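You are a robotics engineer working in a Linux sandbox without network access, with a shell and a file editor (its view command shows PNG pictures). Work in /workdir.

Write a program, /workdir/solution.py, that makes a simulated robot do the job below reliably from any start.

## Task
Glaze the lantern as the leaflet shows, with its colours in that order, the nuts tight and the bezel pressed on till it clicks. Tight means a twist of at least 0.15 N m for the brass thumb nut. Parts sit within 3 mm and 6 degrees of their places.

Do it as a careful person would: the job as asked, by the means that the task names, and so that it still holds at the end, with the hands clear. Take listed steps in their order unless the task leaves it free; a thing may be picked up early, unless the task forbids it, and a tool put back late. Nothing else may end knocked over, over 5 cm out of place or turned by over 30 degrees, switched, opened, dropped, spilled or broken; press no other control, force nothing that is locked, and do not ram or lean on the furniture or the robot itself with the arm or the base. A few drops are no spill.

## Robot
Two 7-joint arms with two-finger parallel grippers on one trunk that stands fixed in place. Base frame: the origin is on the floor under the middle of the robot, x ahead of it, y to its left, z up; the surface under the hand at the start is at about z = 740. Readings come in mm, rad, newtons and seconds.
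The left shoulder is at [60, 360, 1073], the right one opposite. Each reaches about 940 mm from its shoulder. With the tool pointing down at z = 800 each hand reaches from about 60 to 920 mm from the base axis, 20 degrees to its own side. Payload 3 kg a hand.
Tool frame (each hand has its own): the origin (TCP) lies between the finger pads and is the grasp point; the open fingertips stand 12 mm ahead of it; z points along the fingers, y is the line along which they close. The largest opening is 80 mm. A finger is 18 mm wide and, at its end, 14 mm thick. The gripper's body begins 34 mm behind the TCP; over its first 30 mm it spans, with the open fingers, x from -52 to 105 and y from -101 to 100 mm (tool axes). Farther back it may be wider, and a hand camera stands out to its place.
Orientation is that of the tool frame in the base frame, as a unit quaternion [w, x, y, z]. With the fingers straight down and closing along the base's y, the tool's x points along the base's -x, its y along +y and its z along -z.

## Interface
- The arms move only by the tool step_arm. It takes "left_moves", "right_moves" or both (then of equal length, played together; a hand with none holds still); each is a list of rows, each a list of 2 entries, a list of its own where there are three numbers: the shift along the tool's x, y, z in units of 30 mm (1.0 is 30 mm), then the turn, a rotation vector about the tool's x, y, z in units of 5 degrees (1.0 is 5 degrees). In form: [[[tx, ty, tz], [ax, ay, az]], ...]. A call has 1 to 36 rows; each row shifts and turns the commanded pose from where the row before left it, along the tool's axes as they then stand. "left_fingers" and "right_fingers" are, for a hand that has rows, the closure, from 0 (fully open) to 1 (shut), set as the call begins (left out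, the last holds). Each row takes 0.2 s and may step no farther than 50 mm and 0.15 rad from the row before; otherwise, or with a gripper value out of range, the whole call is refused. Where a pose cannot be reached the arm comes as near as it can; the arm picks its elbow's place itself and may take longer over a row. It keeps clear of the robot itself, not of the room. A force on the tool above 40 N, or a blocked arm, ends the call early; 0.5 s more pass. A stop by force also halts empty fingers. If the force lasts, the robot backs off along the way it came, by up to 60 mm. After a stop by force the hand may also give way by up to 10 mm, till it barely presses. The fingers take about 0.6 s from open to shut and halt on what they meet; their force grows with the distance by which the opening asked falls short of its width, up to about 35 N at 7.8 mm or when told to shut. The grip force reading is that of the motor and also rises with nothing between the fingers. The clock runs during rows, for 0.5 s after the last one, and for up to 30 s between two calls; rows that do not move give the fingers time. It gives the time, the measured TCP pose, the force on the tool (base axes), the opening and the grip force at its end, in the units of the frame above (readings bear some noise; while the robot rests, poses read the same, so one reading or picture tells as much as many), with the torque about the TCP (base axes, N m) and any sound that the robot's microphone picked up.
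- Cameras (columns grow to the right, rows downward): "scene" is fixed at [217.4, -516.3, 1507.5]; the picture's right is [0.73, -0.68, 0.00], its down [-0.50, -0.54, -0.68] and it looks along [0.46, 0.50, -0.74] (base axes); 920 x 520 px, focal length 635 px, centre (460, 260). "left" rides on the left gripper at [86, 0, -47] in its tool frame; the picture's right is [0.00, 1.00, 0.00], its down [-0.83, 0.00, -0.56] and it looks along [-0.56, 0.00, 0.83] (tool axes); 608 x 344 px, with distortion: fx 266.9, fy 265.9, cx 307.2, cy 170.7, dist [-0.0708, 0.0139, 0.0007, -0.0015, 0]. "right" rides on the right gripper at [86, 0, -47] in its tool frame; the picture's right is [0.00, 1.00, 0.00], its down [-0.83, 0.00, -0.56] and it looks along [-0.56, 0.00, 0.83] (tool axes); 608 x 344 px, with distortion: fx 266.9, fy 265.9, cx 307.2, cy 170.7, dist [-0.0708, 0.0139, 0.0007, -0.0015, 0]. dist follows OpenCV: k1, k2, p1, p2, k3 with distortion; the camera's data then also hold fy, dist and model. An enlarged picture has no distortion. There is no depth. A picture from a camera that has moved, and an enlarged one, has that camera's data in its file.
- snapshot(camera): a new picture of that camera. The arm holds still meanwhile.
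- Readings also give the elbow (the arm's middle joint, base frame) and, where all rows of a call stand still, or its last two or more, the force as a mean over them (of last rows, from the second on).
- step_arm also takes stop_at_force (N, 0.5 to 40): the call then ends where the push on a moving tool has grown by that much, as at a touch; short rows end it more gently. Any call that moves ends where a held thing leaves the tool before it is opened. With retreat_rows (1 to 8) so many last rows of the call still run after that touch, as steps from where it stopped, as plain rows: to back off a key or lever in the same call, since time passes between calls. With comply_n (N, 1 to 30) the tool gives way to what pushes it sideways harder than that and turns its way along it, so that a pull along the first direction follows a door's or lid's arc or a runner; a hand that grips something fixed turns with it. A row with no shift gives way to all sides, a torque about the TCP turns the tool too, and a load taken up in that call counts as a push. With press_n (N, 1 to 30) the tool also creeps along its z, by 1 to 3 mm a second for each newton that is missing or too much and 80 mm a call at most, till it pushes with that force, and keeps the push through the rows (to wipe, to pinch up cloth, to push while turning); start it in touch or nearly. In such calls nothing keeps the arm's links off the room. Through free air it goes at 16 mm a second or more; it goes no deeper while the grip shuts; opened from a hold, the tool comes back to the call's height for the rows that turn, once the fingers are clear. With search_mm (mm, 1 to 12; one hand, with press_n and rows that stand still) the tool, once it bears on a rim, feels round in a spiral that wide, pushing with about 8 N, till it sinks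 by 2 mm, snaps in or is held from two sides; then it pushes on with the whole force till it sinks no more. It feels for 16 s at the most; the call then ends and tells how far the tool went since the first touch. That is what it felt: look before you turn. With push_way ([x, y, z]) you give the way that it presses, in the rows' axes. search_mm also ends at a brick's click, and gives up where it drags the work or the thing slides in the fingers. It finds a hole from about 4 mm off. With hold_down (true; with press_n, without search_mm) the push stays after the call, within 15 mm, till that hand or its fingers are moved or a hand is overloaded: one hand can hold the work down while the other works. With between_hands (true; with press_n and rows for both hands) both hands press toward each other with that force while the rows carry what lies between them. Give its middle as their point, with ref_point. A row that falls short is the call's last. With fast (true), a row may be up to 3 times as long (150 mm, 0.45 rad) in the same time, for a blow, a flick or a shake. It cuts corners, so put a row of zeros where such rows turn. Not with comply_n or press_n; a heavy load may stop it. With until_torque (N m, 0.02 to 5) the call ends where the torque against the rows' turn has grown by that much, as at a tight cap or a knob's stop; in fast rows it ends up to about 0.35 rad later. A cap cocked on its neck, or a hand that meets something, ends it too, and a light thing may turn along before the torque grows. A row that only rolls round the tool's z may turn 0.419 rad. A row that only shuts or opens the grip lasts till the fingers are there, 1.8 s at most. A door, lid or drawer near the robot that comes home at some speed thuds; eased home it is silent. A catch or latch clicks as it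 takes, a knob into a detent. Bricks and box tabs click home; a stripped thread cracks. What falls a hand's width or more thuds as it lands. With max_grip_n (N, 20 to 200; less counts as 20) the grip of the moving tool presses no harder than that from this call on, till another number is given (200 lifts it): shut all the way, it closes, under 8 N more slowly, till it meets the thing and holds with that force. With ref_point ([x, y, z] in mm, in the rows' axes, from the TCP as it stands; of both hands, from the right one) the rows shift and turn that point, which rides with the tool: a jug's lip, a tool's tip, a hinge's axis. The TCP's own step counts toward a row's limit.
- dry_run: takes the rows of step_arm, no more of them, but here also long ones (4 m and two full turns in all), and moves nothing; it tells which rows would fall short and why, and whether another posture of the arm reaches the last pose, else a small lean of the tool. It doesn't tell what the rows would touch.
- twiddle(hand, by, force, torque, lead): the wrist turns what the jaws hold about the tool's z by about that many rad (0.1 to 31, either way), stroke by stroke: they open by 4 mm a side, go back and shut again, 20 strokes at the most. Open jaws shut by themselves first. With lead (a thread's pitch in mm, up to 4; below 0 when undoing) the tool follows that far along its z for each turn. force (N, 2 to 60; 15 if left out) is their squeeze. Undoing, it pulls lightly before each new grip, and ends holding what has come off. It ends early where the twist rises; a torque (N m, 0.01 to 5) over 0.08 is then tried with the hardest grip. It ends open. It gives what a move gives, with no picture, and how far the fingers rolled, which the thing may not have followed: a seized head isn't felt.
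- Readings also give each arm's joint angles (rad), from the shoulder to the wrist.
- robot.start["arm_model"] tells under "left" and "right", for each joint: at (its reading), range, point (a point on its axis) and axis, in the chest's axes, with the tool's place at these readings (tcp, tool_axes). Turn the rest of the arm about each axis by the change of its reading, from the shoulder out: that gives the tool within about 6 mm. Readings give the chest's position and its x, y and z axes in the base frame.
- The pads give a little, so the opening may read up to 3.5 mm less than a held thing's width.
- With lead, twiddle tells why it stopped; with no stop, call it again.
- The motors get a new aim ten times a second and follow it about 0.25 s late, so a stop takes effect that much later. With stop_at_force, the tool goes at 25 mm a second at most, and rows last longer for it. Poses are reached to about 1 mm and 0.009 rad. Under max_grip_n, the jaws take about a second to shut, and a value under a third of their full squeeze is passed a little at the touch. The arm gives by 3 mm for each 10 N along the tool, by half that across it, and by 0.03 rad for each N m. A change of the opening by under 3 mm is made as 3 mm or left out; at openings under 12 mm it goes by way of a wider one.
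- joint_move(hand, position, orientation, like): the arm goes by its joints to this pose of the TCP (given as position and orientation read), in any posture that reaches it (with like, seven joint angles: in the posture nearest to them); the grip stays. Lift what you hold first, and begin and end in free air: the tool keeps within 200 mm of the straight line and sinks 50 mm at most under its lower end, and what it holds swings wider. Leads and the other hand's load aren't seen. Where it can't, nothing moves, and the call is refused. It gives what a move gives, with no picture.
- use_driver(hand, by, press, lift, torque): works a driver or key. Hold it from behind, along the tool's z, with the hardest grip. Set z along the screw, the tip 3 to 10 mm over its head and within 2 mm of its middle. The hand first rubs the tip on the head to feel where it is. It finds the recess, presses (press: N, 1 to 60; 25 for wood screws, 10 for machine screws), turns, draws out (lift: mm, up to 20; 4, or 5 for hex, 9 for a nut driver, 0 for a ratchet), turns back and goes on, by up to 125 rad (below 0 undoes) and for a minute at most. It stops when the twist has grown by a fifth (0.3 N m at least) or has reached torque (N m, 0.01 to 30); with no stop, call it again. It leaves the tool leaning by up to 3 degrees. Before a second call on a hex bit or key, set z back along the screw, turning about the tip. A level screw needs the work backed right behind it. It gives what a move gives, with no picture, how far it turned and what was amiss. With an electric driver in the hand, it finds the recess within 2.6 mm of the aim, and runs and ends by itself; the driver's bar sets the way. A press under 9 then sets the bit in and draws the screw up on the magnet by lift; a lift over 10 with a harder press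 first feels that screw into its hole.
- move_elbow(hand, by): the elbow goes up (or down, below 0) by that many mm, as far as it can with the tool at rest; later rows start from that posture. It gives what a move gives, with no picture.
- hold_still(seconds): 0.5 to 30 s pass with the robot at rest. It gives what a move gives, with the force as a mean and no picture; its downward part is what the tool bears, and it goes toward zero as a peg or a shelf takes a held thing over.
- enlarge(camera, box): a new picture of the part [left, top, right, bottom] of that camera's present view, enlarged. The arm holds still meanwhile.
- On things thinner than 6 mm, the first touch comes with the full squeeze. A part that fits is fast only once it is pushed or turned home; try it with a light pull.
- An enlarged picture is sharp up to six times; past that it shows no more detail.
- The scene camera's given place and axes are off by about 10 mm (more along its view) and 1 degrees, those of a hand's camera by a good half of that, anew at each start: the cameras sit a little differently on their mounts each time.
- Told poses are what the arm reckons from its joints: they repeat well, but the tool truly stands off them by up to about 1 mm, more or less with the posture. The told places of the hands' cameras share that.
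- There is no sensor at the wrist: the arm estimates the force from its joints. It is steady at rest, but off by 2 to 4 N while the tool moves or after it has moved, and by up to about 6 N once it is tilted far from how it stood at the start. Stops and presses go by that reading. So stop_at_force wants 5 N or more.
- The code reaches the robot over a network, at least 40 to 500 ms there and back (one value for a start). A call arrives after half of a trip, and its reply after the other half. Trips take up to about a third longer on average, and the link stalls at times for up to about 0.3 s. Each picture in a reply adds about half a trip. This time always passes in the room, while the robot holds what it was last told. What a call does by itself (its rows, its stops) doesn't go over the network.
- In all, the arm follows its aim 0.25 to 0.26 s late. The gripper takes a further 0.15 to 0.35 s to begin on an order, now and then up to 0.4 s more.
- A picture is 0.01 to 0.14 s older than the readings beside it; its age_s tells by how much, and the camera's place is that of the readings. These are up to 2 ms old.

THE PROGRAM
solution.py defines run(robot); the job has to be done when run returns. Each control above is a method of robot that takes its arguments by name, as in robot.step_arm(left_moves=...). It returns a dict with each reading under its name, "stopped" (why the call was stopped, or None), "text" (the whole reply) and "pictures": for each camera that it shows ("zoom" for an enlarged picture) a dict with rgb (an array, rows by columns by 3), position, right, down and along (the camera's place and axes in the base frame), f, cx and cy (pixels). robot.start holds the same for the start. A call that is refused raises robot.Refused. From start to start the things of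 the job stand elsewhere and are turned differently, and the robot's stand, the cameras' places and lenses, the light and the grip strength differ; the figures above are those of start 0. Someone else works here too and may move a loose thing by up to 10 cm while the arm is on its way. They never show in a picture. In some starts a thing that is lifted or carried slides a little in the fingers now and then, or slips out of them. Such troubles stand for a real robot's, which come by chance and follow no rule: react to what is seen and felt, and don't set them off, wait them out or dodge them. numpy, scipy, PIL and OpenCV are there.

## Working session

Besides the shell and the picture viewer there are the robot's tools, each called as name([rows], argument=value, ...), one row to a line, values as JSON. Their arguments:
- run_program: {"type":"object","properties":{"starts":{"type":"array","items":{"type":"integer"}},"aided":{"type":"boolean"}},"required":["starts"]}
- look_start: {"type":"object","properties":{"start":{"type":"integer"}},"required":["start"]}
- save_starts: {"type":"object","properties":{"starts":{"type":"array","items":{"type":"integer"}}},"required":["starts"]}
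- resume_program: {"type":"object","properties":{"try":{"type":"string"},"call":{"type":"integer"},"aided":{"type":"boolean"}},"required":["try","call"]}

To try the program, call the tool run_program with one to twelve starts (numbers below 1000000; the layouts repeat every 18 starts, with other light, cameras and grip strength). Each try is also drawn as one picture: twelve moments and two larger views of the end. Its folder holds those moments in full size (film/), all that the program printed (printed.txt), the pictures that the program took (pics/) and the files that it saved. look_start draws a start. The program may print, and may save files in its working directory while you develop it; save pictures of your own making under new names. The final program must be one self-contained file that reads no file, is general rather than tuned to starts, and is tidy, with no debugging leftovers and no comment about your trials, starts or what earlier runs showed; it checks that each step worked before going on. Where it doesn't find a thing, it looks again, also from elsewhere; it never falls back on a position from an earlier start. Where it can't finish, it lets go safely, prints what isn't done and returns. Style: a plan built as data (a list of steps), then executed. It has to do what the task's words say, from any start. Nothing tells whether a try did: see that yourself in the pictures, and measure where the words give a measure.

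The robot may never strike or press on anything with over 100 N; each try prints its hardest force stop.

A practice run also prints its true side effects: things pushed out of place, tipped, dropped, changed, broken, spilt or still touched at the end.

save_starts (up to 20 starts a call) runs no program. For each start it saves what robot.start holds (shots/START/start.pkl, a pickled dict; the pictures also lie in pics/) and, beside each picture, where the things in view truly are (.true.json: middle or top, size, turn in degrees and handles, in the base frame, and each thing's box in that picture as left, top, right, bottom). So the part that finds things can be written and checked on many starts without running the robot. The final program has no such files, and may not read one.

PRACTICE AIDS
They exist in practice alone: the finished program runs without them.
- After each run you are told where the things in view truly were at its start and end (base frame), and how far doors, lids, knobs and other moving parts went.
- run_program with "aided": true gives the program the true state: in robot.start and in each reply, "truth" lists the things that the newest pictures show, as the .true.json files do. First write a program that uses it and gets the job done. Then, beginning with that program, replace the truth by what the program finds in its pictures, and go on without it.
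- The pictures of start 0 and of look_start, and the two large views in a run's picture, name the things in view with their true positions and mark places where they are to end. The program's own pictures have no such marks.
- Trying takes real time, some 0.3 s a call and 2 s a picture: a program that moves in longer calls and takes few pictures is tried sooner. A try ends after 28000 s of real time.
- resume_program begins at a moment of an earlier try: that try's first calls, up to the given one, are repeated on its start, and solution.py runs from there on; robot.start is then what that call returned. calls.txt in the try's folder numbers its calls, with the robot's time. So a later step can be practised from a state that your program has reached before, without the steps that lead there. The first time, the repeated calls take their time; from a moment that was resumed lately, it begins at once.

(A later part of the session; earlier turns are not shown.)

```bash
cd /workdir; cat dev/s3_see.py dev/s4_arm.py
```

```text
# ---------------------------------------------------------------- seeing
# A thing is measured by laying the outline of its model on the edges in one or more pictures.

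MARK_SPACING, MARK_ERROR = 4, .4
FAINT, CLEAR = 3, 10
RECOGNISED, SEEN = .72, .25
TILE = 44


@dataclass(eq=False)
class Offset:
    """How far a camera truly is from where it is told to be, in its own axes."""
    pose: np.ndarray = field(default_factory=pose)


def camera_pose(picture):
    axes = np.column_stack([picture[key] for key in ("right", "down", "along", "position")])
    return np.vstack([axes, (0, 0, 0, 1)])


class View:
    """An undistorted picture from a hand. The mount is shared by all its pictures, the slack is this one's own."""

    def __init__(self, picture, mount, fingers):
        self.image = cv2.GaussianBlur(picture["rgb"].astype(np.float32), (0, 0), .8)
        self.size = np.array(self.image.shape[1::-1])
        self.told, self.mount, self.slack = camera_pose(picture), mount, Offset()
        self.focal, self.centre = picture["f"], np.array([picture["cx"], picture["cy"]]) - .5
        self.fingers, self.tinted = fingers, {}

    def camera(self):
        return self.told @ self.mount.pose @ self.slack.pose

    def pixels(self, local):
        return self.centre + self.focal * local[..., :2] / local[..., 2:]

    def rays(self, pixels):
        return np.c_[(pixels - self.centre) / self.focal, np.ones(len(pixels))] @ self.camera()[:3, :3].T

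    def shows(self, pixels, border=4):
        return np.all((pixels > border) & (pixels < self.size - 1 - border), axis=-1)

    def scale(self, point):
        """Pixels per mm at this point."""
        return self.focal / max(carry(inverse(self.camera()), point)[2], 30)

    def shade(self, tint, pixels):
        if tint not in self.tinted:
            self.tinted[tint] = self.image @ np.float32(tint)
        x, y = np.rint(np.clip(pixels, 0, self.size - 1)).astype(int).T
        return self.tinted[tint][y, x].T


@dataclass
class Marks:
    """Points on the edges of a thing: in its axes, in the picture, and the outward direction there."""
    points: np.ndarray
    pixels: np.ndarray
    normals: np.ndarray
    tints: np.ndarray
    weights: np.ndarray
    solids: np.ndarray

    def only(self, chosen):
        return Marks(*(values[chosen] for values in vars(self).values()))

    def __len__(self):
        return len(self.points)


def outline(view, thing, most=None):
    """Marks all round the solids and rims of the thing, as far as they lie within the picture."""
    into_view = inverse(view.camera()) @ thing.pose
    loops = [(corners, thing.kind.tint, index) for index, corners in enumerate(thing.kind.bodies)]
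    parts = [[np.empty((0, *width))] for width in ((3,), (2,), (2,), (3,), (), ())]
    for corners, tint, index in (loops + [(corners, tint, -1) for corners, tint in thing.kind.rims])[:most]:
        local = carry(into_view, corners)
        if local[:, 2].min() < 15:
            continue
        pixels = view.pixels(local)
        first = cv2.convexHull(pixels.astype(np.float32), returnPoints=False)[:, 0]
        second = np.roll(first, -1)
        sides = pixels[second] - pixels[first]
        lengths = np.hypot(*sides.T)
        ends = np.cumsum(lengths)
        along = np.arange(MARK_SPACING / 2, ends[-1], MARK_SPACING)
        side = np.searchsorted(ends, along)
        share = ((ends[side] - along) / lengths[side])[:, None]
        points = share * corners[first[side]] + (1 - share) * corners[second[side]]
        values = (points, view.pixels(carry(into_view, points)), sides[side, ::-1] * (1, -1) / lengths[side, None],
                  np.tile(tint, (len(side), 1)), np.bincount(side)[side] ** -.5, np.full(len(side), index))
        for part, value in zip(parts, values):
            part.append(value)
    marks = Marks(*map(np.concatenate, parts))
    return marks.only(view.shows(marks.pixels))


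def visible(view, thing, scene):
    """The marks that nothing hides and that have something else than the thing itself behind them."""
    marks = outline(view, thing)
    camera, on_rim = view.camera(), marks.solids < 0
    depths = carry(inverse(camera) @ thing.pose, marks.points)[:, 2]
    rays = view.rays(marks.pixels + np.where(on_rim, 0, 2.5)[:, None] * marks.normals)
    nearest, own = np.full(len(marks), np.inf), np.zeros(len(marks), bool)
    for other in {thing, *view.fingers, *(each for each in scene if each.kind is not SURROUNDINGS)}:
        back = inverse(other.pose)
        origin, directions = carry(back, camera[:3, 3]), rays @ back[:3, :3].T
        for index, solid in enumerate(other.kind.solids):
            enter, leave = solid.crossing(origin, directions, 1.5 * (other.kind is FINGER))
            nearer = (enter < nearest) & (leave > 0) & ~((other is thing) & (marks.solids == index))
            nearest, own = np.where(nearer, enter, nearest), np.where(nearer, other is thing, own)
    return marks.only((nearest > depths - 1.5) & (on_rim | ~own))


def best_shift(view, marks, tint, reach):
    """The shift in the picture, up to reach pixels, that lays the marks best on edges; and how well, up to 1."""
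    marks = marks.only(np.linspace(0, len(marks) - 1, min(len(marks), 60)).astype(int))
    step = max(1.5, reach / 12)
    offsets = np.arange(-reach, reach + step / 2, step)
    shifts = np.stack(np.meshgrid(offsets, offsets), -1).reshape(-1, 2)
    inner, outer = (view.shade(tint, marks.pixels + shifts[:, None] + way * step * marks.normals) for way in (-1, 1))
    scores = np.tanh((inner - outer) / (2 * CLEAR)).mean(1)
    best = np.argmax(scores - .03 * np.hypot(*shifts.T) / reach)
    return shifts[best], scores[best]


def edges(view, marks, span, shift=np.zeros(2)):
    """How many pixels outside each mark its edge lies, and how clear that edge is, from 0 to 1."""
    steps = np.arange(-np.ceil(span) - 1, np.ceil(span) + 1.1, .5)
    x, y = np.moveaxis((marks.pixels + shift)[:, None] + steps[:, None] * marks.normals[:, None], -1, 0)
    profile = sum(map_coordinates(view.image[..., i], [y, x], order=1, mode="nearest") * marks.tints[:, i, None]
                  for i in range(3))
    fall = profile[:, :-2] - profile[:, 2:]
    best = (fall * np.exp(-.5 * (steps[1:-1] / span) ** 2))[:, 1:-1].argmax(1) + 1
    before, peak, after = (fall[np.arange(len(marks)), best + i] for i in (-1, 0, 1))
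    found = (peak > FAINT) & (peak >= before) & (peak >= after)
    out = steps[best + 1] + .25 * (after - before) / np.maximum(2 * peak - before - after, 1e-6)
    return found * (out + marks.normals @ shift), found * np.minimum(peak / CLEAR, 1)


def support(views, thing, scene, within=.8):
    """The share of the thing's visible outline that lies on edges."""
    total, count = 0, 0
    for view in views:
        marks, span = visible(view, thing, scene), max(1.5, within * view.scale(thing.pose[:3, 3]))
        out, clear = edges(view, marks, span)
        total, count = total + clear[np.abs(out) <= span].sum(), count + len(marks)
    return total / max(count, 12)


def contrast(view, thing, scene):
    """How well the thing stands out from what lies round it, up to 1."""
    marks, step = visible(view, thing, scene), max(2, 3 * view.scale(thing.pose[:3, 3]))
    marks = marks.only(marks.solids >= 0)
    outer, *inner = (view.shade(thing.kind.tint, marks.pixels + out * step * marks.normals) for out in (1, -.5, -1, -1.5))
    return np.tanh((np.max(inner, 0) - outer) / (2 * CLEAR)).sum() / max(len(marks), 12)


def as_is(item, spread):
    """The belief that the item is where it is now, give or take three lengths and three angles."""
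    return {item: (item.pose, np.maximum(spread, 1e-3))}


def equations(view, thing, scene, items, reach, span):
    """For each mark: how it moves with the items, how far it has to move (mm), and its weight."""
    marks, scale = visible(view, thing, scene), view.scale(thing.pose[:3, 3])
    shift = best_shift(view, marks, thing.kind.tint, reach * scale)[0] if reach and len(marks) else np.zeros(2)
    out, clear = edges(view, marks, max(2.5, span * scale), shift)
    into_view = inverse(view.camera()) @ thing.pose
    local = carry(into_view, marks.points)
    across = np.c_[marks.normals, -(marks.normals * local[:, :2]).sum(1) / local[:, 2]]
    own = across @ into_view[:3, :3]
    slopes = np.zeros((len(marks), len(items), 6))
    for index, item in enumerate(items):
        if item is thing:
            slopes[:, index] = np.c_[own, np.radians(np.cross(marks.points, own))]
        elif item in (view.mount, view.slack):
            slopes[:, index] = -np.c_[across, np.radians(np.cross(local, across))]
    return slopes.reshape(len(marks), 6 * len(items)), out * local[:, 2] / view.focal, clear * marks.weights


def fit(sightings, beliefs, scene, reach=0, spans=(4, 3, 2, 1.2, 1)):
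    """Moves the items of the beliefs till each (view, thing) agrees. Outlines may at first be off by reach mm."""
    items = list(beliefs)
    firmness = np.concatenate([beliefs[item][1] for item in items]) ** -2.0
    for span in spans:
        slopes, misses, weights = map(np.concatenate, zip(*(equations(view, thing, scene, items, reach, span)
                                                            for view, thing in sightings)))
        strays = [inverse(beliefs[item][0]) @ item.pose for item in items]
        stray = np.concatenate([np.r_[off[:3, 3], turn_of(off)] for off in strays])
        left, reach = np.zeros(len(misses)), 0
        for _ in range(10):
            trust = weights / MARK_ERROR ** 2 / (1 + (3 * left / span) ** 2) ** 2
            step = np.linalg.solve(slopes.T @ (slopes * trust[:, None]) + np.diag(firmness),
                                   slopes.T @ (trust * misses) - firmness * stray)
            left = misses - slopes @ step
        for item, move in zip(items, step.reshape(-1, 6)):
            item.pose = item.pose @ pose(move[:3], move[3:])


def standing(thing, shift=10, turn=10, rise=.5):
    """The belief that the thing stands upright about where it is now."""
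    return as_is(thing, (shift, shift, rise, 0, 0, turn if thing.kind.symmetry else 0))


def guesses(view, kind, level, places):
    """Upright things of the kind that the view may show near the places, the likeliest first."""
    found, eye = [], view.camera()[:3, 3]
    patch = np.array(list(itertools.product(np.linspace(-1, 1, 25), repeat=2)))
    for x, y in places:
        middle = np.array([x, y, level + kind.rests + kind.bodies[0][:, 2].mean()])
        pixel, reach = view.pixels(carry(inverse(view.camera()), middle)), .6 * TILE * view.scale(middle)
        shades = view.shade(kind.tint, pixel + patch * (reach + np.ptp(kind.bodies[0][:, 0]) / 2 * view.scale(middle)))
        if not view.shows(pixel, -20) or np.ptp(shades) < 2 * CLEAR:
            continue
        tries = []
        for yaw in {0: [0], 120: range(0, 60, 6), 180: range(0, 180, 12)}[kind.symmetry]:
            thing = Thing(kind, pose((x, y, level + kind.rests), (0, 0, yaw)))
            marks = outline(view, thing, 1)
            if len(marks) < 10:
                break
            shift, score = best_shift(view, marks, kind.tint, reach)
            ray = view.rays(pixel + shift[None])[0]
            thing.pose = shifted(thing.pose, eye + ray * (middle[2] - eye[2]) / ray[2] - middle)
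            tries.append((score, thing))
        found += sorted(tries, key=lambda entry: -entry[0])[:1]
    return [thing for score, thing in sorted(found, key=lambda entry: -entry[0]) if score > .25]


def tiles(low, high):
    return list(itertools.product(*(np.arange(low[i], high[i], TILE) for i in (0, 1))))


def turn_to_match(views, thing, detail, scene):
    """Of the two ways in which a hexagon with three studs or holes can stand, takes the one that the views show."""
    others = [other for other in scene if other is not thing]
    thing.pose = max((thing.pose @ spin(turn) for turn in (0, 60)),
                     key=lambda way: support(views, Thing(detail, way), others, 1))
    thing.pose = thing.pose @ spin(wrap(heading(thing.pose), 120) - heading(thing.pose))


def apart(a, b):
    """Whether two things can both stand where they are."""
    ends = [np.sort(np.abs(np.vstack(thing.kind.bodies)).max(0)[:2]) for thing in (a, b)]
    return np.hypot(*(a.pose - b.pose)[:2, 3]) > .8 * sum(max(narrow, .6 * wide) for narrow, wide in ends)


def recognise(views, leads, count, scene):
    """Up to so many things that two views agree on and that the scene does not hold yet. Leads are lists of guesses."""
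    known = [thing for thing in scene if thing.kind in PARTS or thing.kind is FRAME]
    rated = []
    for lead in leads:
        fresh = []
        for thing in lead:
            if len(fresh) < count + 3 and all(apart(thing, other) for other in known + fresh):
                fresh.append(thing)
        for thing in fresh:
            fit([(view, thing) for view in views], standing(thing), scene, spans=(5, 4, 3, 2))
            shown, share = sorted(contrast(view, thing, scene) for view in views)[-2], support(views, thing, scene)
            if shown > RECOGNISED and share > SEEN:
                rated.append((shown + share, thing))
    found = []
    for _, thing in sorted(rated, key=lambda entry: -entry[0]):
        if len(found) < count and all(apart(thing, other) for other in known + found):
            found.append(thing)
    return found

# ---------------------------------------------------------------- the arms

FINGERTIP = 12.3
EASY_STRETCH, FULL_STRETCH = 692, 713
SWIVEL = .55
ROW_SHIFT, ROW_TURN, ROWS_A_CALL = 45, 8, 36


def skin(xs, ys, zs, step=5):
    """Points on the faces of a box."""
    axes = [np.linspace(low, high, int(np.ceil(abs(high - low) / step)) + 1) for low, high in (xs, ys, zs)]
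    points = block(*axes)
    return points[np.any([np.isin(points[:, i], ends) for i, ends in enumerate((xs, ys, zs))], axis=0)]


def hand_body():
    body = skin((-19, 19), (-101, 101), (-110, -34))
    body[:, 0] *= 1 + (-34 - body[:, 2]) / 110
    return np.vstack([body[body[:, 2] > -110], skin((-52, -30), (-16, 16), (-81, -45)),
                      skin((76, 112), (-12, 12), (-83, -49)), lathe((44, -110), (44, -140), (50, -170), corners=48)])


def finger_skin():
    points = skin((-9, 9), (0, 14.5), (-34, FINGERTIP), 4)
    points[:, 1] *= np.interp(points[:, 2], (-22, -5), (1.7, 1))
    return points


HAND_BODY, FINGER_SKIN = hand_body(), finger_skin()


def hand_points(gap):
    one = FINGER_SKIN + (0, gap / 2, 0)
    return np.vstack([HAND_BODY, one, one * (1, -1, 1)])


class Arm:
    def __init__(self, robot, side):
        self.robot, self.side = robot, side
        self.outward = 1 if side == "left" else -1
        self.shoulder = np.add(robot.start["arm_model"][side]["point"][0], robot.start["chest position"])
        self.read(robot.start)
        self.aim = self.pose
        self.lens = robot.start["pictures"][side]
        self.eye, self.mount = inverse(self.pose) @ camera_pose(self.lens), Offset()

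    def read(self, reply):
        w, x, y, z = reply[self.side + "_orientation"]
        self.pose = pose(reply[self.side + "_position"], Rotation.from_quat([x, y, z, w]).as_rotvec(degrees=True))
        self.gap = reply[self.side + "_finger_gap"]
        self.torque = np.array(reply[self.side + "_wrist_torque"])
        self.reply = reply

    def fingers(self):
        return [Thing(FINGER, self.pose @ spin(side) @ pose((0, self.gap / 2, 0))) for side in (0, 180)]

    def look(self, points=None, margin=12):
        """A picture of all that the camera sees, or a closer one of the points."""
        size = np.array(self.lens["rgb"].shape[1::-1])
        low, high = np.zeros(2), size
        if points is not None:
            local = carry(inverse(self.pose @ self.eye @ self.mount.pose), points)
            flat = np.clip(local[:, :2] / np.maximum(local[:, 2:], 15), -1.3, 1.3)
            flat *= 1 + self.lens["dist"][0] * (flat ** 2).sum(1, keepdims=True)
            pixels = flat * self.lens["f"] + (self.lens["cx"], self.lens["cy"])
            half = size / 2 * np.clip(max((np.ptp(pixels, axis=0) + 2 * margin) / size), 1 / 5, 1)
            middle = np.clip((pixels.min(0) + pixels.max(0)) / 2, half, size - half)
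            low, high = middle - half, middle + half
        reply = self.robot.enlarge(camera=self.side, box=np.rint([*low, *high]).astype(int).tolist())
        return View(reply["pictures"]["zoom"], self.mount, self.fingers())

    def viewpoint(self, target, yaw, tilt, away):
        """The tool pose at which the camera looks at the target from so far away."""
        tool = attitude(yaw, tilt)
        return shifted(tool, target - carry(tool @ self.eye, (0, 0, away)))

    def bearing(self, place):
        x, y, _ = place - self.shoulder
        return np.degrees(np.arctan2(y, x))

    def stretch(self, tool):
        """How far the wrist is from the shoulder at this tool pose."""
        x, y, z = (tool[:3, 3] - self.shoulder) @ tool[:3, :3]
        return np.hypot(np.hypot(x, y) - 88, z - 207)

    def easy_yaw(self, tool):
        return self.bearing(tool[:3, 3]) - 45 * self.outward

    def twist(self, tool):
        """How far the last joint is from the middle of its range at this tool pose."""
        return wrap(heading(tool) - self.easy_yaw(tool))

    def strain(self, tool):
        """What a pose costs the arm; infinite where it is out of reach."""
        stretch, twist = self.stretch(tool), abs(self.twist(tool))
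        if stretch > FULL_STRETCH or twist > 150:
            return np.inf
        return .5 * max(0, stretch - EASY_STRETCH) + .015 * twist + .1 * max(0, twist - 120)

    def within_reach(self, tool, stretch=FULL_STRETCH):
        while self.stretch(tool) > stretch:
            tool = shifted(tool, polar(-3, self.bearing(tool[:3, 3])))
        return tool

    def line(self, start, end, step=ROW_SHIFT):
        """Poses along a straight line, with the wrist turning the way round that its last joint allows."""
        yaw0, yaw1 = (self.easy_yaw(tool) + self.twist(tool) for tool in (start, end))
        first = spin(-yaw0) @ pose(turn=turn_of(start))
        lean = turn_of(inverse(first) @ spin(-yaw1) @ end)
        rows = np.ceil(max(1e-6, distance(start, end) / step, (np.linalg.norm(lean) + abs(yaw1 - yaw0)) / ROW_TURN))
        return [pose((1 - t) * start[:3, 3] + t * end[:3, 3], (0, 0, (1 - t) * yaw0 + t * yaw1))
                @ first @ pose(turn=t * lean) for t in np.arange(1, rows + 1) / rows]

    def route(self, start, end, height):
        """Up to the given height, across and down again."""
        over_start, over_end = (raised(tool, max(0, height - tool[2, 3])) for tool in (start, end))
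        across = [self.within_reach(tool) for tool in self.line(over_start, over_end, ROW_SHIFT - 8)]
        way = [start]
        for tool in [over_start] + across + [end]:
            if not np.allclose(tool, way[-1]):
                way += self.line(way[-1], tool)
        return way[1:]

    def follow(self, way, gap=None, **guards):
        """Runs along the poses and tells whether the hand got to the last one."""
        if gap is not None:
            guards[self.side + "_fingers"] = float(np.clip(1 - gap / 80, 0, 1))
        for first in range(0, len(way), ROWS_A_CALL):
            part = way[first:first + ROWS_A_CALL]
            steps = [inverse(a) @ b for a, b in zip([self.aim] + part, part)]
            rows = [[(step[:3, 3] / 30).tolist(), (turn_of(step) / 5).tolist()] for step in steps]
            self.read(self.robot.step_arm(**{self.side + "_moves": rows}, **guards))
            ended = not self.reply["stopped"] and distance(self.pose, part[-1]) < 6
            self.aim = part[-1] if ended else self.pose
            if not ended:
                return False
        return True

    def move(self, tool, step=ROW_SHIFT):
        """Moves the hand through free air."""
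        if self.follow(self.line(self.aim, tool, step)):
            self.settle()

    def feel(self, tool, step, force):
        """Moves the hand till it touches something; tells whether the way was free."""
        return self.follow(self.line(self.aim, tool, step), stop_at_force=force)

    def settle(self):
        """Rows count from the last aim, which a stop leaves unknown; in free air the reading tells where it is."""
        off = inverse(self.aim) @ self.pose
        share = np.clip(distance(self.aim, self.pose) / 1.5, .3, 1)
        self.aim = self.aim @ pose(share * off[:3, 3], share * turn_of(off))

    def lift_elbow(self):
        """Left to itself the elbow sinks, till a joint comes to its end."""
        if abs(self.reply[self.side + "_joint angles"][2]) > SWIVEL:
            self.read(self.robot.move_elbow(hand=self.side, by=150))

    def grip(self, gap):
        self.follow([self.aim], gap)
```

```bash
cd /workdir; cat dev/s5_grasp.py
```

```text
# ---------------------------------------------------------------- choosing a grasp

ROOM = 1.8
TILTS = range(-45, 50, 5)
STROKE_STEP, LONGEST_STROKE = 5, 150


class Obstacles:
    def __init__(self, things):
        self.solids = [Solid(carry(thing.pose, corners)) for thing in things for corners in thing.kind.bodies]
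        self.low = np.array([solid.corners.min(0) for solid in self.solids]) - ROOM
        self.high = np.array([solid.corners.max(0) for solid in self.solids]) + ROOM
        self.low[:, 2] = -np.inf

    def lift(self, points):
        """How far the points must rise to be clear of everything, and to stay so on their way up."""
        need = 0.0
        for i in np.flatnonzero(np.all((self.low < points.max(0)) & (self.high > points.min(0)), axis=1)):
            near = points[points[:, 2] < self.high[i, 2] - need]
            near = near[np.all((near > self.low[i]) & (near < self.high[i]), axis=1)]
            enter, leave = self.solids[i].crossing(near, np.array([0, 0, 1]), ROOM)
            need = leave[enter < np.inf].max(initial=need)
        return need


def grasp_pose(hold, yaw, tilt, shift):
    """The tool in the axes of the thing. A tilted hand holds with the lower corner of its pads."""
    on_pad = (float(np.clip(tilt / 6, -5, 5)), 0, FINGERTIP)
    return attitude(yaw, tilt, polar(shift, yaw, hold.tip)) @ inverse(pose(on_pad))


@dataclass
class Stance:
    """One of the equal turns of a thing, with what it costs the hand to hold it so."""
    cost: float = np.inf
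    turn: float = 0
    lift: float = 0
    stroke: float = 0


@dataclass
class Transfer:
    """How one thing gets from where it stands to its seat."""
    cost: float
    arm: Arm
    thing: Thing
    hold: Hold
    grasp: np.ndarray
    picking: Stance
    placing: Stance

    def pick_pose(self):
        return self.thing.pose @ spin(self.picking.turn) @ self.grasp


def best_stance(arm, grasp, place, symmetry, rise, hand, obstacles, allowed):
    """The cheapest way to hold a thing at the place, if the hand may stay higher by the allowed lift."""
    best = Stance()
    tools = {turn: place @ spin(turn) @ grasp for turn in range(0, 360, symmetry or 15)}
    strains = {turn: max(arm.strain(tool), arm.strain(raised(tool, rise))) for turn, tool in tools.items()}
    for turn in sorted(tools, key=strains.get):
        if strains[turn] >= best.cost:
            break
        lift = obstacles.lift(carry(tools[turn], hand))
        if lift <= allowed and strains[turn] + 2 * lift < best.cost:
            best = Stance(strains[turn] + 2 * lift, turn, lift)
    return best


def best_stroke(arm, grasp, place, hand, obstacles):
    """The stance from which the hand can turn the thing at the place farthest clockwise."""
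    best, strains = Stance(), []
    for turn in range(-180, 360, STROKE_STEP):
        tool = place @ spin(turn) @ grasp
        strain = max(arm.strain(tool), arm.strain(raised(tool, 20)))
        free = strain < np.inf and obstacles.lift(carry(tool, hand)) == 0
        strains = strains + [strain] if free else []
        for count in range(7, min(len(strains), LONGEST_STROKE // STROKE_STEP + 1) + 1):
            stroke = STROKE_STEP * (count - 1)
            cost = max(strains[-count:]) + 2000 / stroke
            if cost < best.cost:
                best = Stance(cost, turn, 0, stroke)
    return best


def best_transfer(arms, things, seat, entry, scene):
    """The easiest way to bring one of the things to the seat, or None."""
    kind, best = things[0].kind, None
    around = {thing: Obstacles([other for other in scene if other is not thing]) for thing in things}
    lantern = Obstacles([other for other in scene if other not in things])
    ways = [(.25 * abs(tilt) + .2 * abs(shift), hold, yaw, tilt, shift)
            for hold in kind.holds for yaw in hold.yaws for tilt in TILTS for shift in hold.shifts]
    for (cost, hold, *way), arm in itertools.product(sorted(ways, key=lambda way: way[0]), arms):
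        if best and cost >= best.cost:
            break
        wide, narrow = hand_points(hold.width + 2 * hold.play), hand_points(hold.width + hold.release)
        low_grasp = grasp_pose(hold, *way)

        def placing_with(grasp):
            if kind is NUT:
                return best_stroke(arm, grasp, raised(seat, NUT_PERCH), narrow, lantern)
            return best_stance(arm, grasp, seat, kind.symmetry, entry + 20, narrow, lantern, hold.drop)

        if kind is not NUT and placing_with(raised(low_grasp, hold.highest - hold.tip)).cost == np.inf:
            continue
        placings = {}
        for thing in things:
            picking = best_stance(arm, low_grasp, thing.pose, kind.symmetry, 100, wide, around[thing],
                                  hold.highest - hold.tip)
            if picking.cost == np.inf:
                continue
            grasp = raised(low_grasp, picking.lift)
            if picking.lift not in placings:
                placings[picking.lift] = placing_with(grasp)
            placing = placings[picking.lift]
            if cost + picking.cost + placing.cost < (best.cost if best else np.inf):
                best = Transfer(cost + picking.cost + placing.cost, arm, thing, hold, grasp, picking, placing)
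    return best
```

```bash
cd /workdir; cat dev/s6_job.py
```

```text
# ---------------------------------------------------------------- the job

BOARD_GUESS = 760
TOUCH, SNAP_FORCE, TIGHT = 9, 32, .3
MOUNT_SPREAD, SLACK_SPREAD, IN_HAND_SPREAD = (5, 5, 5, .7, .7, .7), (.5, .5, .5, .1, .1, .1), (2.5, 2.5, 5, 3, 3, 1.5)
NUDGES = ((0, 0), (0, 0), (0, .8), (0, -.8), (.8, 0), (-.8, 0))


class Lost(Trouble):
    """A thing is not where it was thought to be."""


class Job:
    def __init__(self, robot):
        self.arms = self.left, self.right = Arm(robot, "left"), Arm(robot, "right")
        self.scene, self.frame, self.level = [], None, BOARD_GUESS
        self.held = self.taken_from = None

    def all_of(self, kind, fitted=False):
        return [thing for thing in self.scene if thing.kind is kind and thing.fitted == fitted]

    def other(self, arm):
        return self.left if arm is self.right else self.right

    # Getting about

    def travel(self, arm, tool, gap=None, load=None):
        """Moves the hand, and the load that it holds, over everything to the pose."""
        if distance(arm.aim, tool) < 2.5 and np.linalg.norm(turn_of(inverse(tool) @ arm.aim)) < 1:
            return
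        points = np.vstack([hand_points(80)] + ([carry(self.held, np.vstack(load.kind.bodies))] if load else []))
        depth = max(-(points @ end[2, :3]).min() for end in (arm.aim, tool))
        top = max((thing.corners()[:, 2].max() for thing in self.scene if thing is not load and thing.kind is not SURROUNDINGS),
                  default=self.level + 200)
        for _ in range(2):
            arrived = arm.follow(arm.route(arm.aim, tool, top + depth + 15) + [tool], gap)
            arm.lift_elbow()
            arm.settle()
            if arrived:
                return
            if load and arm.gap < load.kind.holds[0].width / 3:
                raise Lost(f"the {load.kind.name} slipped out")
        raise Trouble(f"the {arm.side} arm did not get through")

    def park(self, arm):
        self.travel(arm, attitude(0, 0, (600, 560 * arm.outward, self.level + 270)))

    def look_from(self, arm, target, yaw, tilt, away, points=None):
        """Takes the hand to where it sees the target, as nearly as it can, and takes a picture."""
        tool = arm.viewpoint(target, yaw, tilt, away)
        tool = raised(tool, Obstacles(self.scene).lift(carry(raised(tool, -25), hand_points(80))))
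        self.travel(arm, arm.within_reach(tool, EASY_STRETCH), 0)
        return arm.look(points)

    # Finding things

    def find_frame(self):
        for arm, x, y in ((self.right, 600, -100), (self.left, 600, 150), (self.right, 500, -350)):
            self.park(self.other(arm))
            self.travel(arm, attitude(0, 0, (x, y, self.level + 360)), 0)
            view = arm.look()
            for frame in guesses(view, FRAME, self.level, tiles((400, -600), (1000, 600)))[:3]:
                fit([(view, frame)], standing(frame), [])
                if support([view], frame, []) > SEEN:
                    frame.fitted = True
                    return frame
        raise Trouble("the lantern's frame was not found")

    def calibrate(self):
        """Looks at the frame from all sides and at the fingers, to learn where it and the two cameras truly are."""
        middle, views, pads = carry(self.frame.pose, (0, 0, 70)), [], []
        for arm in (self.right, self.left):
            self.park(self.other(arm))
            for turn, tilt, away, aside in ((-50, 0, 260, 60), (20, 15, 300, -110), (95, -5, 260, 70), (165, -15, 250, -40)):
                yaw = arm.bearing(middle) - arm.outward * turn
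                views.append(self.look_from(arm, middle + polar(aside, yaw + 90), yaw, tilt, away, self.frame.corners()))
                if tilt > 0:
                    thing = Thing(SHUT_PADS, arm.pose)
                    pads.append((arm.look(carry(arm.pose, SHUT_PADS.rims[0][0]), 35), thing))
                    pads[-1][0].fingers = []
        beliefs = standing(self.frame, 20, 5, 15) | as_is(self.left.mount, MOUNT_SPREAD) | as_is(self.right.mount, MOUNT_SPREAD)
        for view in views:
            beliefs |= as_is(view.slack, SLACK_SPREAD)
        sightings = [(view, self.frame) for view in views]
        fit(sightings, beliefs, [], 22, (5, 5, 4, 3))
        fit(sightings + pads, beliefs, [], 4, (3, 2, 1.2, 1))
        turn_to_match(views, self.frame, STUD_SET, self.scene)
        self.level = self.frame.pose[2, 3]

    def missing(self):
        counts = {kind: count - sum(thing.kind is kind for thing in self.scene) for kind, count in PARTS.items()}
        return {kind: count for kind, count in counts.items() if count}

    def search(self, sites, reach):
        """Looks at the sites, from more sides if need be, till all missing things are found."""
        views = []
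        for turns in ((-40, 10, 60), (-15, 100)):
            searched = []
            for site in sites:
                arm = min(self.arms, key=lambda each: np.linalg.norm(site - each.shoulder))
                self.park(self.other(arm))
                views += [self.look_from(arm, site, arm.bearing(site) - arm.outward * turn, 0, 340) for turn in turns]
                places = [place for place in tiles(site - reach, site + reach) if place[0] < self.frame.pose[0, 3] + 150]
                searched += [(view, places) for view in views[-2:]]
            for kind, count in self.missing().items():
                leads = [guesses(view, kind, self.level, places) for view, places in searched]
                for thing in recognise(views, leads, count, self.scene):
                    if kind is ROOF:
                        turn_to_match(views, thing, HOLE_SET, self.scene)
                    self.scene.append(thing)
            if not self.missing():
                return

    def search_board(self):
        self.search([self.frame.pose[:3, 3] + (-50, y, 20) for y in (200, -200)], 220)

    def survey(self):
        self.frame = self.find_frame()
        ahead = self.frame.pose @ spin(wrap(heading(self.frame.pose), 60) - heading(self.frame.pose))
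        self.scene += [self.frame, Thing(SURROUNDINGS, ahead)]
        self.calibrate()
        self.scene[1].pose[2, 3] = self.level
        self.search_board()
        self.scene += [Thing(HOLDER, thing.pose) for thing in self.scene if thing.kind.symmetry == 180]

    def find_again(self, arm, thing):
        arm.grip(arm.gap + 12)
        self.scene.remove(thing)
        self.search([np.array([*thing.pose[:2, 3], self.level + 20])], 160)
        if self.missing():
            self.search_board()

    def inspect(self, arm, thing, base, belief):
        """Measures the thing and what it is fitted on with both cameras; tells how well the thing shows."""
        watcher, before = self.other(arm), base.pose
        points = np.vstack([thing.corners(), base.corners()])
        side = self.look_from(watcher, carry(self.frame.pose, (0, 0, 130)), -60 * watcher.outward, 34, 400, points)
        side.fingers += [*arm.fingers(), Thing(HAND, arm.pose)]
        views = [arm.look(points), side]
        beliefs = standing(base, 1.5, .5, .7) | as_is(side.slack, 2 * np.array(SLACK_SPREAD))
        fit([(view, base) for view in views], beliefs, self.scene, 0, (4, 3, 2))
        fit([(view, thing) for view in views], belief, self.scene, 12, (4, 3))
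        fit([(view, each) for view in views for each in (thing, base)], beliefs | belief, self.scene, 0, (2, 1.2, 1))
        for each in self.scene:
            if each.fitted and each not in (thing, base):
                each.pose = base.pose @ inverse(before) @ each.pose
        return support(views, thing, self.scene)

    # Fitting one thing

    def seat(self, step):
        return self.all_of(step.on, True)[0].pose @ step.seat

    def choose(self, step, later):
        """The best transfer for the step. Of the last two things of a kind, the other must reach its seat too."""
        def best(for_step, things, without=None):
            scene = [thing for thing in self.scene if thing is not without]
            return best_transfer(self.arms, things, self.seat(for_step), for_step.entry, scene)

        things = self.all_of(step.kind)
        if not things:
            raise Trouble(f"no {step.kind.name} was found")
        if len(things) == 2:
            last = next(each for each in later if each.kind is step.kind)
            pairs = [(best(step, [one]), best(last, [other], one)) for one, other in (things, things[::-1])]
            transfer = min(pairs, key=lambda pair: sum(each.cost if each else 1000 for each in pair))[0]
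        else:
            transfer = best(step, things)
        if not transfer:
            raise Trouble(f"the {step.kind.name} cannot be brought to its seat")
        return transfer

    def check_grip(self, transfer):
        width = transfer.hold.width
        if not max(.8, width - 4) < transfer.arm.gap < width + 2:
            self.held = None
            raise Lost(f"the {transfer.thing.kind.name} is not in the fingers")

    def pick(self, transfer):
        arm, thing, hold = transfer.arm, transfer.thing, transfer.hold
        if (thing.pose - self.frame.pose)[1, 3] * arm.outward < 60 or distance(self.other(arm).aim, self.frame.pose) < 330:
            self.park(self.other(arm))
        self.travel(arm, raised(transfer.pick_pose(), 70), hold.width + 2 * hold.play)
        expected, view = thing.pose, arm.look(thing.corners(), 30)
        fit([(view, thing)], standing(thing, 2, 2), self.scene, 5)
        if support([view], thing, self.scene) < SEEN or distance(expected, thing.pose) > 5:
            raise Lost(f"the {thing.kind.name} is not where it was")
        arm.move(raised(transfer.pick_pose(), 22))
        if not arm.feel(transfer.pick_pose(), 5, TOUCH + 3):
            raise Lost(f"something is in the way to the {thing.kind.name}")
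        arm.grip(0)
        self.check_grip(transfer)
        self.taken_from = thing.pose @ spin(transfer.picking.turn)
        self.held = inverse(arm.pose) @ self.taken_from
        self.held[1, 3] = 0
        arm.move(raised(arm.aim, 20), 7)
        self.check_grip(transfer)

    def insert(self, transfer, step):
        """Holds the thing over its seat, measures both, and lowers it. Where it catches, it is lifted and tried anew."""
        arm, thing = transfer.arm, transfer.thing
        base, hand = self.all_of(step.on, True)[0], hand_points(transfer.hold.width + transfer.hold.release)
        obstacles = Obstacles([each for each in self.scene if each is not thing])

        def seated(nudge=(0, 0)):
            return self.seat(step) @ pose((*nudge, 0)) @ spin(transfer.placing.turn) @ inverse(self.held)

        clear = max(step.entry, transfer.placing.lift)
        self.travel(arm, raised(seated(), clear + 14), load=thing)
        for nudge in NUDGES:
            for _ in range(3):
                self.check_grip(transfer)
                thing.pose = arm.pose @ self.held
                before = seated()
                self.inspect(arm, thing, base, as_is(thing, IN_HAND_SPREAD))
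                self.held = inverse(arm.pose) @ thing.pose
                if np.hypot(*(before - seated())[:2, 3]) < 2.5:
                    break
                arm.move(raised(seated(), clear + 14))
            tool = seated(nudge)
            rest = max(step.perch, obstacles.lift(carry(raised(tool, step.perch), hand)) + step.perch)
            end = rest if rest > step.perch else rest - 2
            arm.move(raised(tool, clear + 4))
            mouth = raised(tool, max(clear - 6, end))
            arm.follow(arm.line(arm.aim, mouth, 2) + arm.line(mouth, raised(tool, end), 5), stop_at_force=TOUCH)
            self.check_grip(transfer)
            if arm.pose[2, 3] - tool[2, 3] < rest + 2.5:
                return
            arm.move(raised(arm.aim, tool[2, 3] + clear + 14 - arm.aim[2, 3]), 8)
        raise Trouble(f"the {thing.kind.name} does not go in")

    def release(self, transfer):
        arm = transfer.arm
        arm.grip(transfer.hold.width + transfer.hold.release)
        self.held = None
        over = raised(arm.aim, 24)
        arm.follow(arm.line(arm.aim, over, 8) + arm.line(over, arm.within_reach(raised(over, 50))))

    def confirm(self, transfer, step):
        """Looks whether the thing sits in its place."""
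        arm, thing, base = transfer.arm, transfer.thing, self.all_of(step.on, True)[0]
        for turn in (-40, 40, None):
            thing.pose = self.seat(step) @ spin(transfer.placing.turn)
            shown = self.inspect(arm, thing, base, standing(thing, .7, .5, 4))
            if shown > SEEN and distance(thing.pose, self.seat(step)) < 2.5:
                thing.fitted = True
                return
            if turn:
                site = thing.middle()
                self.look_from(arm, site, arm.bearing(site) + turn, 0, 220)
        raise Trouble(f"the {thing.kind.name} is not seen in its place")

    def put_back(self, transfer):
        arm = transfer.arm
        tool = self.taken_from @ inverse(self.held)
        self.park(self.other(arm))
        self.travel(arm, raised(tool, 25), load=transfer.thing)
        arm.feel(raised(tool, -1), 3, TOUCH)
        transfer.thing.pose = self.taken_from
        self.release(transfer)

    def do(self, step, later):
        for _ in range(5):
            transfer = self.choose(step, later)
            try:
                self.pick(transfer)
                self.insert(transfer, step)
                for action in step.fasten:
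                    action(self, transfer, step)
                self.release(transfer)
                self.confirm(transfer, step)
                return
            except Lost:
                self.held = None
                self.find_again(transfer.arm, transfer.thing)
            except Trouble:
                if self.held is not None:
                    self.put_back(transfer)
                raise
        raise Trouble(f"the {step.kind.name} could not be held")

    # Fastening

    def screw_down(self, transfer, step):
        """Turns the nut clockwise, stroke by stroke, till it stops the hand twice running."""
        arm, stroke = transfer.arm, transfer.placing.stroke
        axis = pose(self.seat(step)[:3, 3])
        start = self.seat(step) @ pose((0, 0, NUT_PERCH)) @ spin(transfer.placing.turn) @ inverse(self.held)

        def arc(first, last, row):
            angles = np.linspace(first, last, int(np.ceil(max(abs(last - first), 1) / row)) + 1)[1:]
            return [axis @ spin(-angle) @ inverse(axis) @ start for angle in angles]

        stops = 0
        for _ in range(int(9 * 360 / stroke)):
            arm.follow(arc(0, stroke, 3 if stops else ROW_TURN), until_torque=TIGHT)
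            turned = wrap(heading(start) - heading(arm.pose))
            stops = stops + 1 if arm.reply["stopped"] and (turned < 20 or not stops) else 0
            if stops == 3:
                arm.follow(arc(turned, turned + 10, 3))
                return
            arm.grip(transfer.hold.width + transfer.hold.release)
            arm.follow(arc(turned, 0, 22), fast=True)
            arm.grip(transfer.hold.width - 6)
            self.check_grip(transfer)

    def press_home(self, transfer, step):
        """Presses the bezel down till it clicks."""
        arm = transfer.arm
        for _ in range(3):
            arm.feel(raised(arm.aim, -14), 1, SNAP_FORCE)
            if "snap" in arm.reply["text"] or "click" in arm.reply["text"]:
                return


@dataclass
class Step:
    """Fit a thing of this kind. Entry and perch tell how far over its seat it meets the lantern and comes to rest."""
    kind: Kind
    on: Kind
    seat: np.ndarray
    entry: float
    perch: float = 0
    fasten: tuple = ()


def in_face(angle, height):
    return pose(polar(FACE_RING, angle, height), (0, 0, angle))


PLAN = [
    Step(CANDLE, FRAME, pose((0, 0, FLOOR)), CUP_RIM - FLOOR),
    Step(CHIMNEY, FRAME, pose((0, 0, FLOOR)), 91),
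    *(Step(pane, FRAME, in_face(angle, FLOOR), POST_TOP - FLOOR)
      for pane, angle in zip((ORANGE_PANE, GREEN_PANE, BLUE_PANE) * 2, (180, 240, 300, 0, 60, 120))),
    *(Step(FRIEZE, FRAME, in_face(angle, PANE_TOP), POST_TOP - PANE_TOP) for angle in (0, 60, 300, 120, 240, 180)),
    Step(ROOF, FRAME, pose((0, 0, POST_TOP)), STUD_TIP - POST_TOP),
    *(Step(NUT, FRAME, pose(polar(POST_RING, angle, ROOF_TOP)), STUD_TIP - ROOF_TOP, NUT_PERCH, (Job.screw_down,))
      for angle in STUDS),
    Step(ROUNDEL, ROOF, pose((0, 0, 35.3)), 3),
    Step(BEZEL, ROOF, pose((0, 0, 22.3)), 17.5, 3.2, (Job.press_home,)),
]


def run(robot):
    job, to_do = Job(robot), list(PLAN)
    try:
        job.survey()
        while to_do:
            job.do(to_do[0], to_do[1:])
            to_do.pop(0)
    except (Trouble, robot.Refused) as trouble:
        print(f"Stopped: {trouble}. Not fitted: {', '.join(step.kind.name for step in to_do)}.")
    for arm in job.arms:
        job.park(arm)
    if not to_do:
        print("The lantern is glazed.")
```

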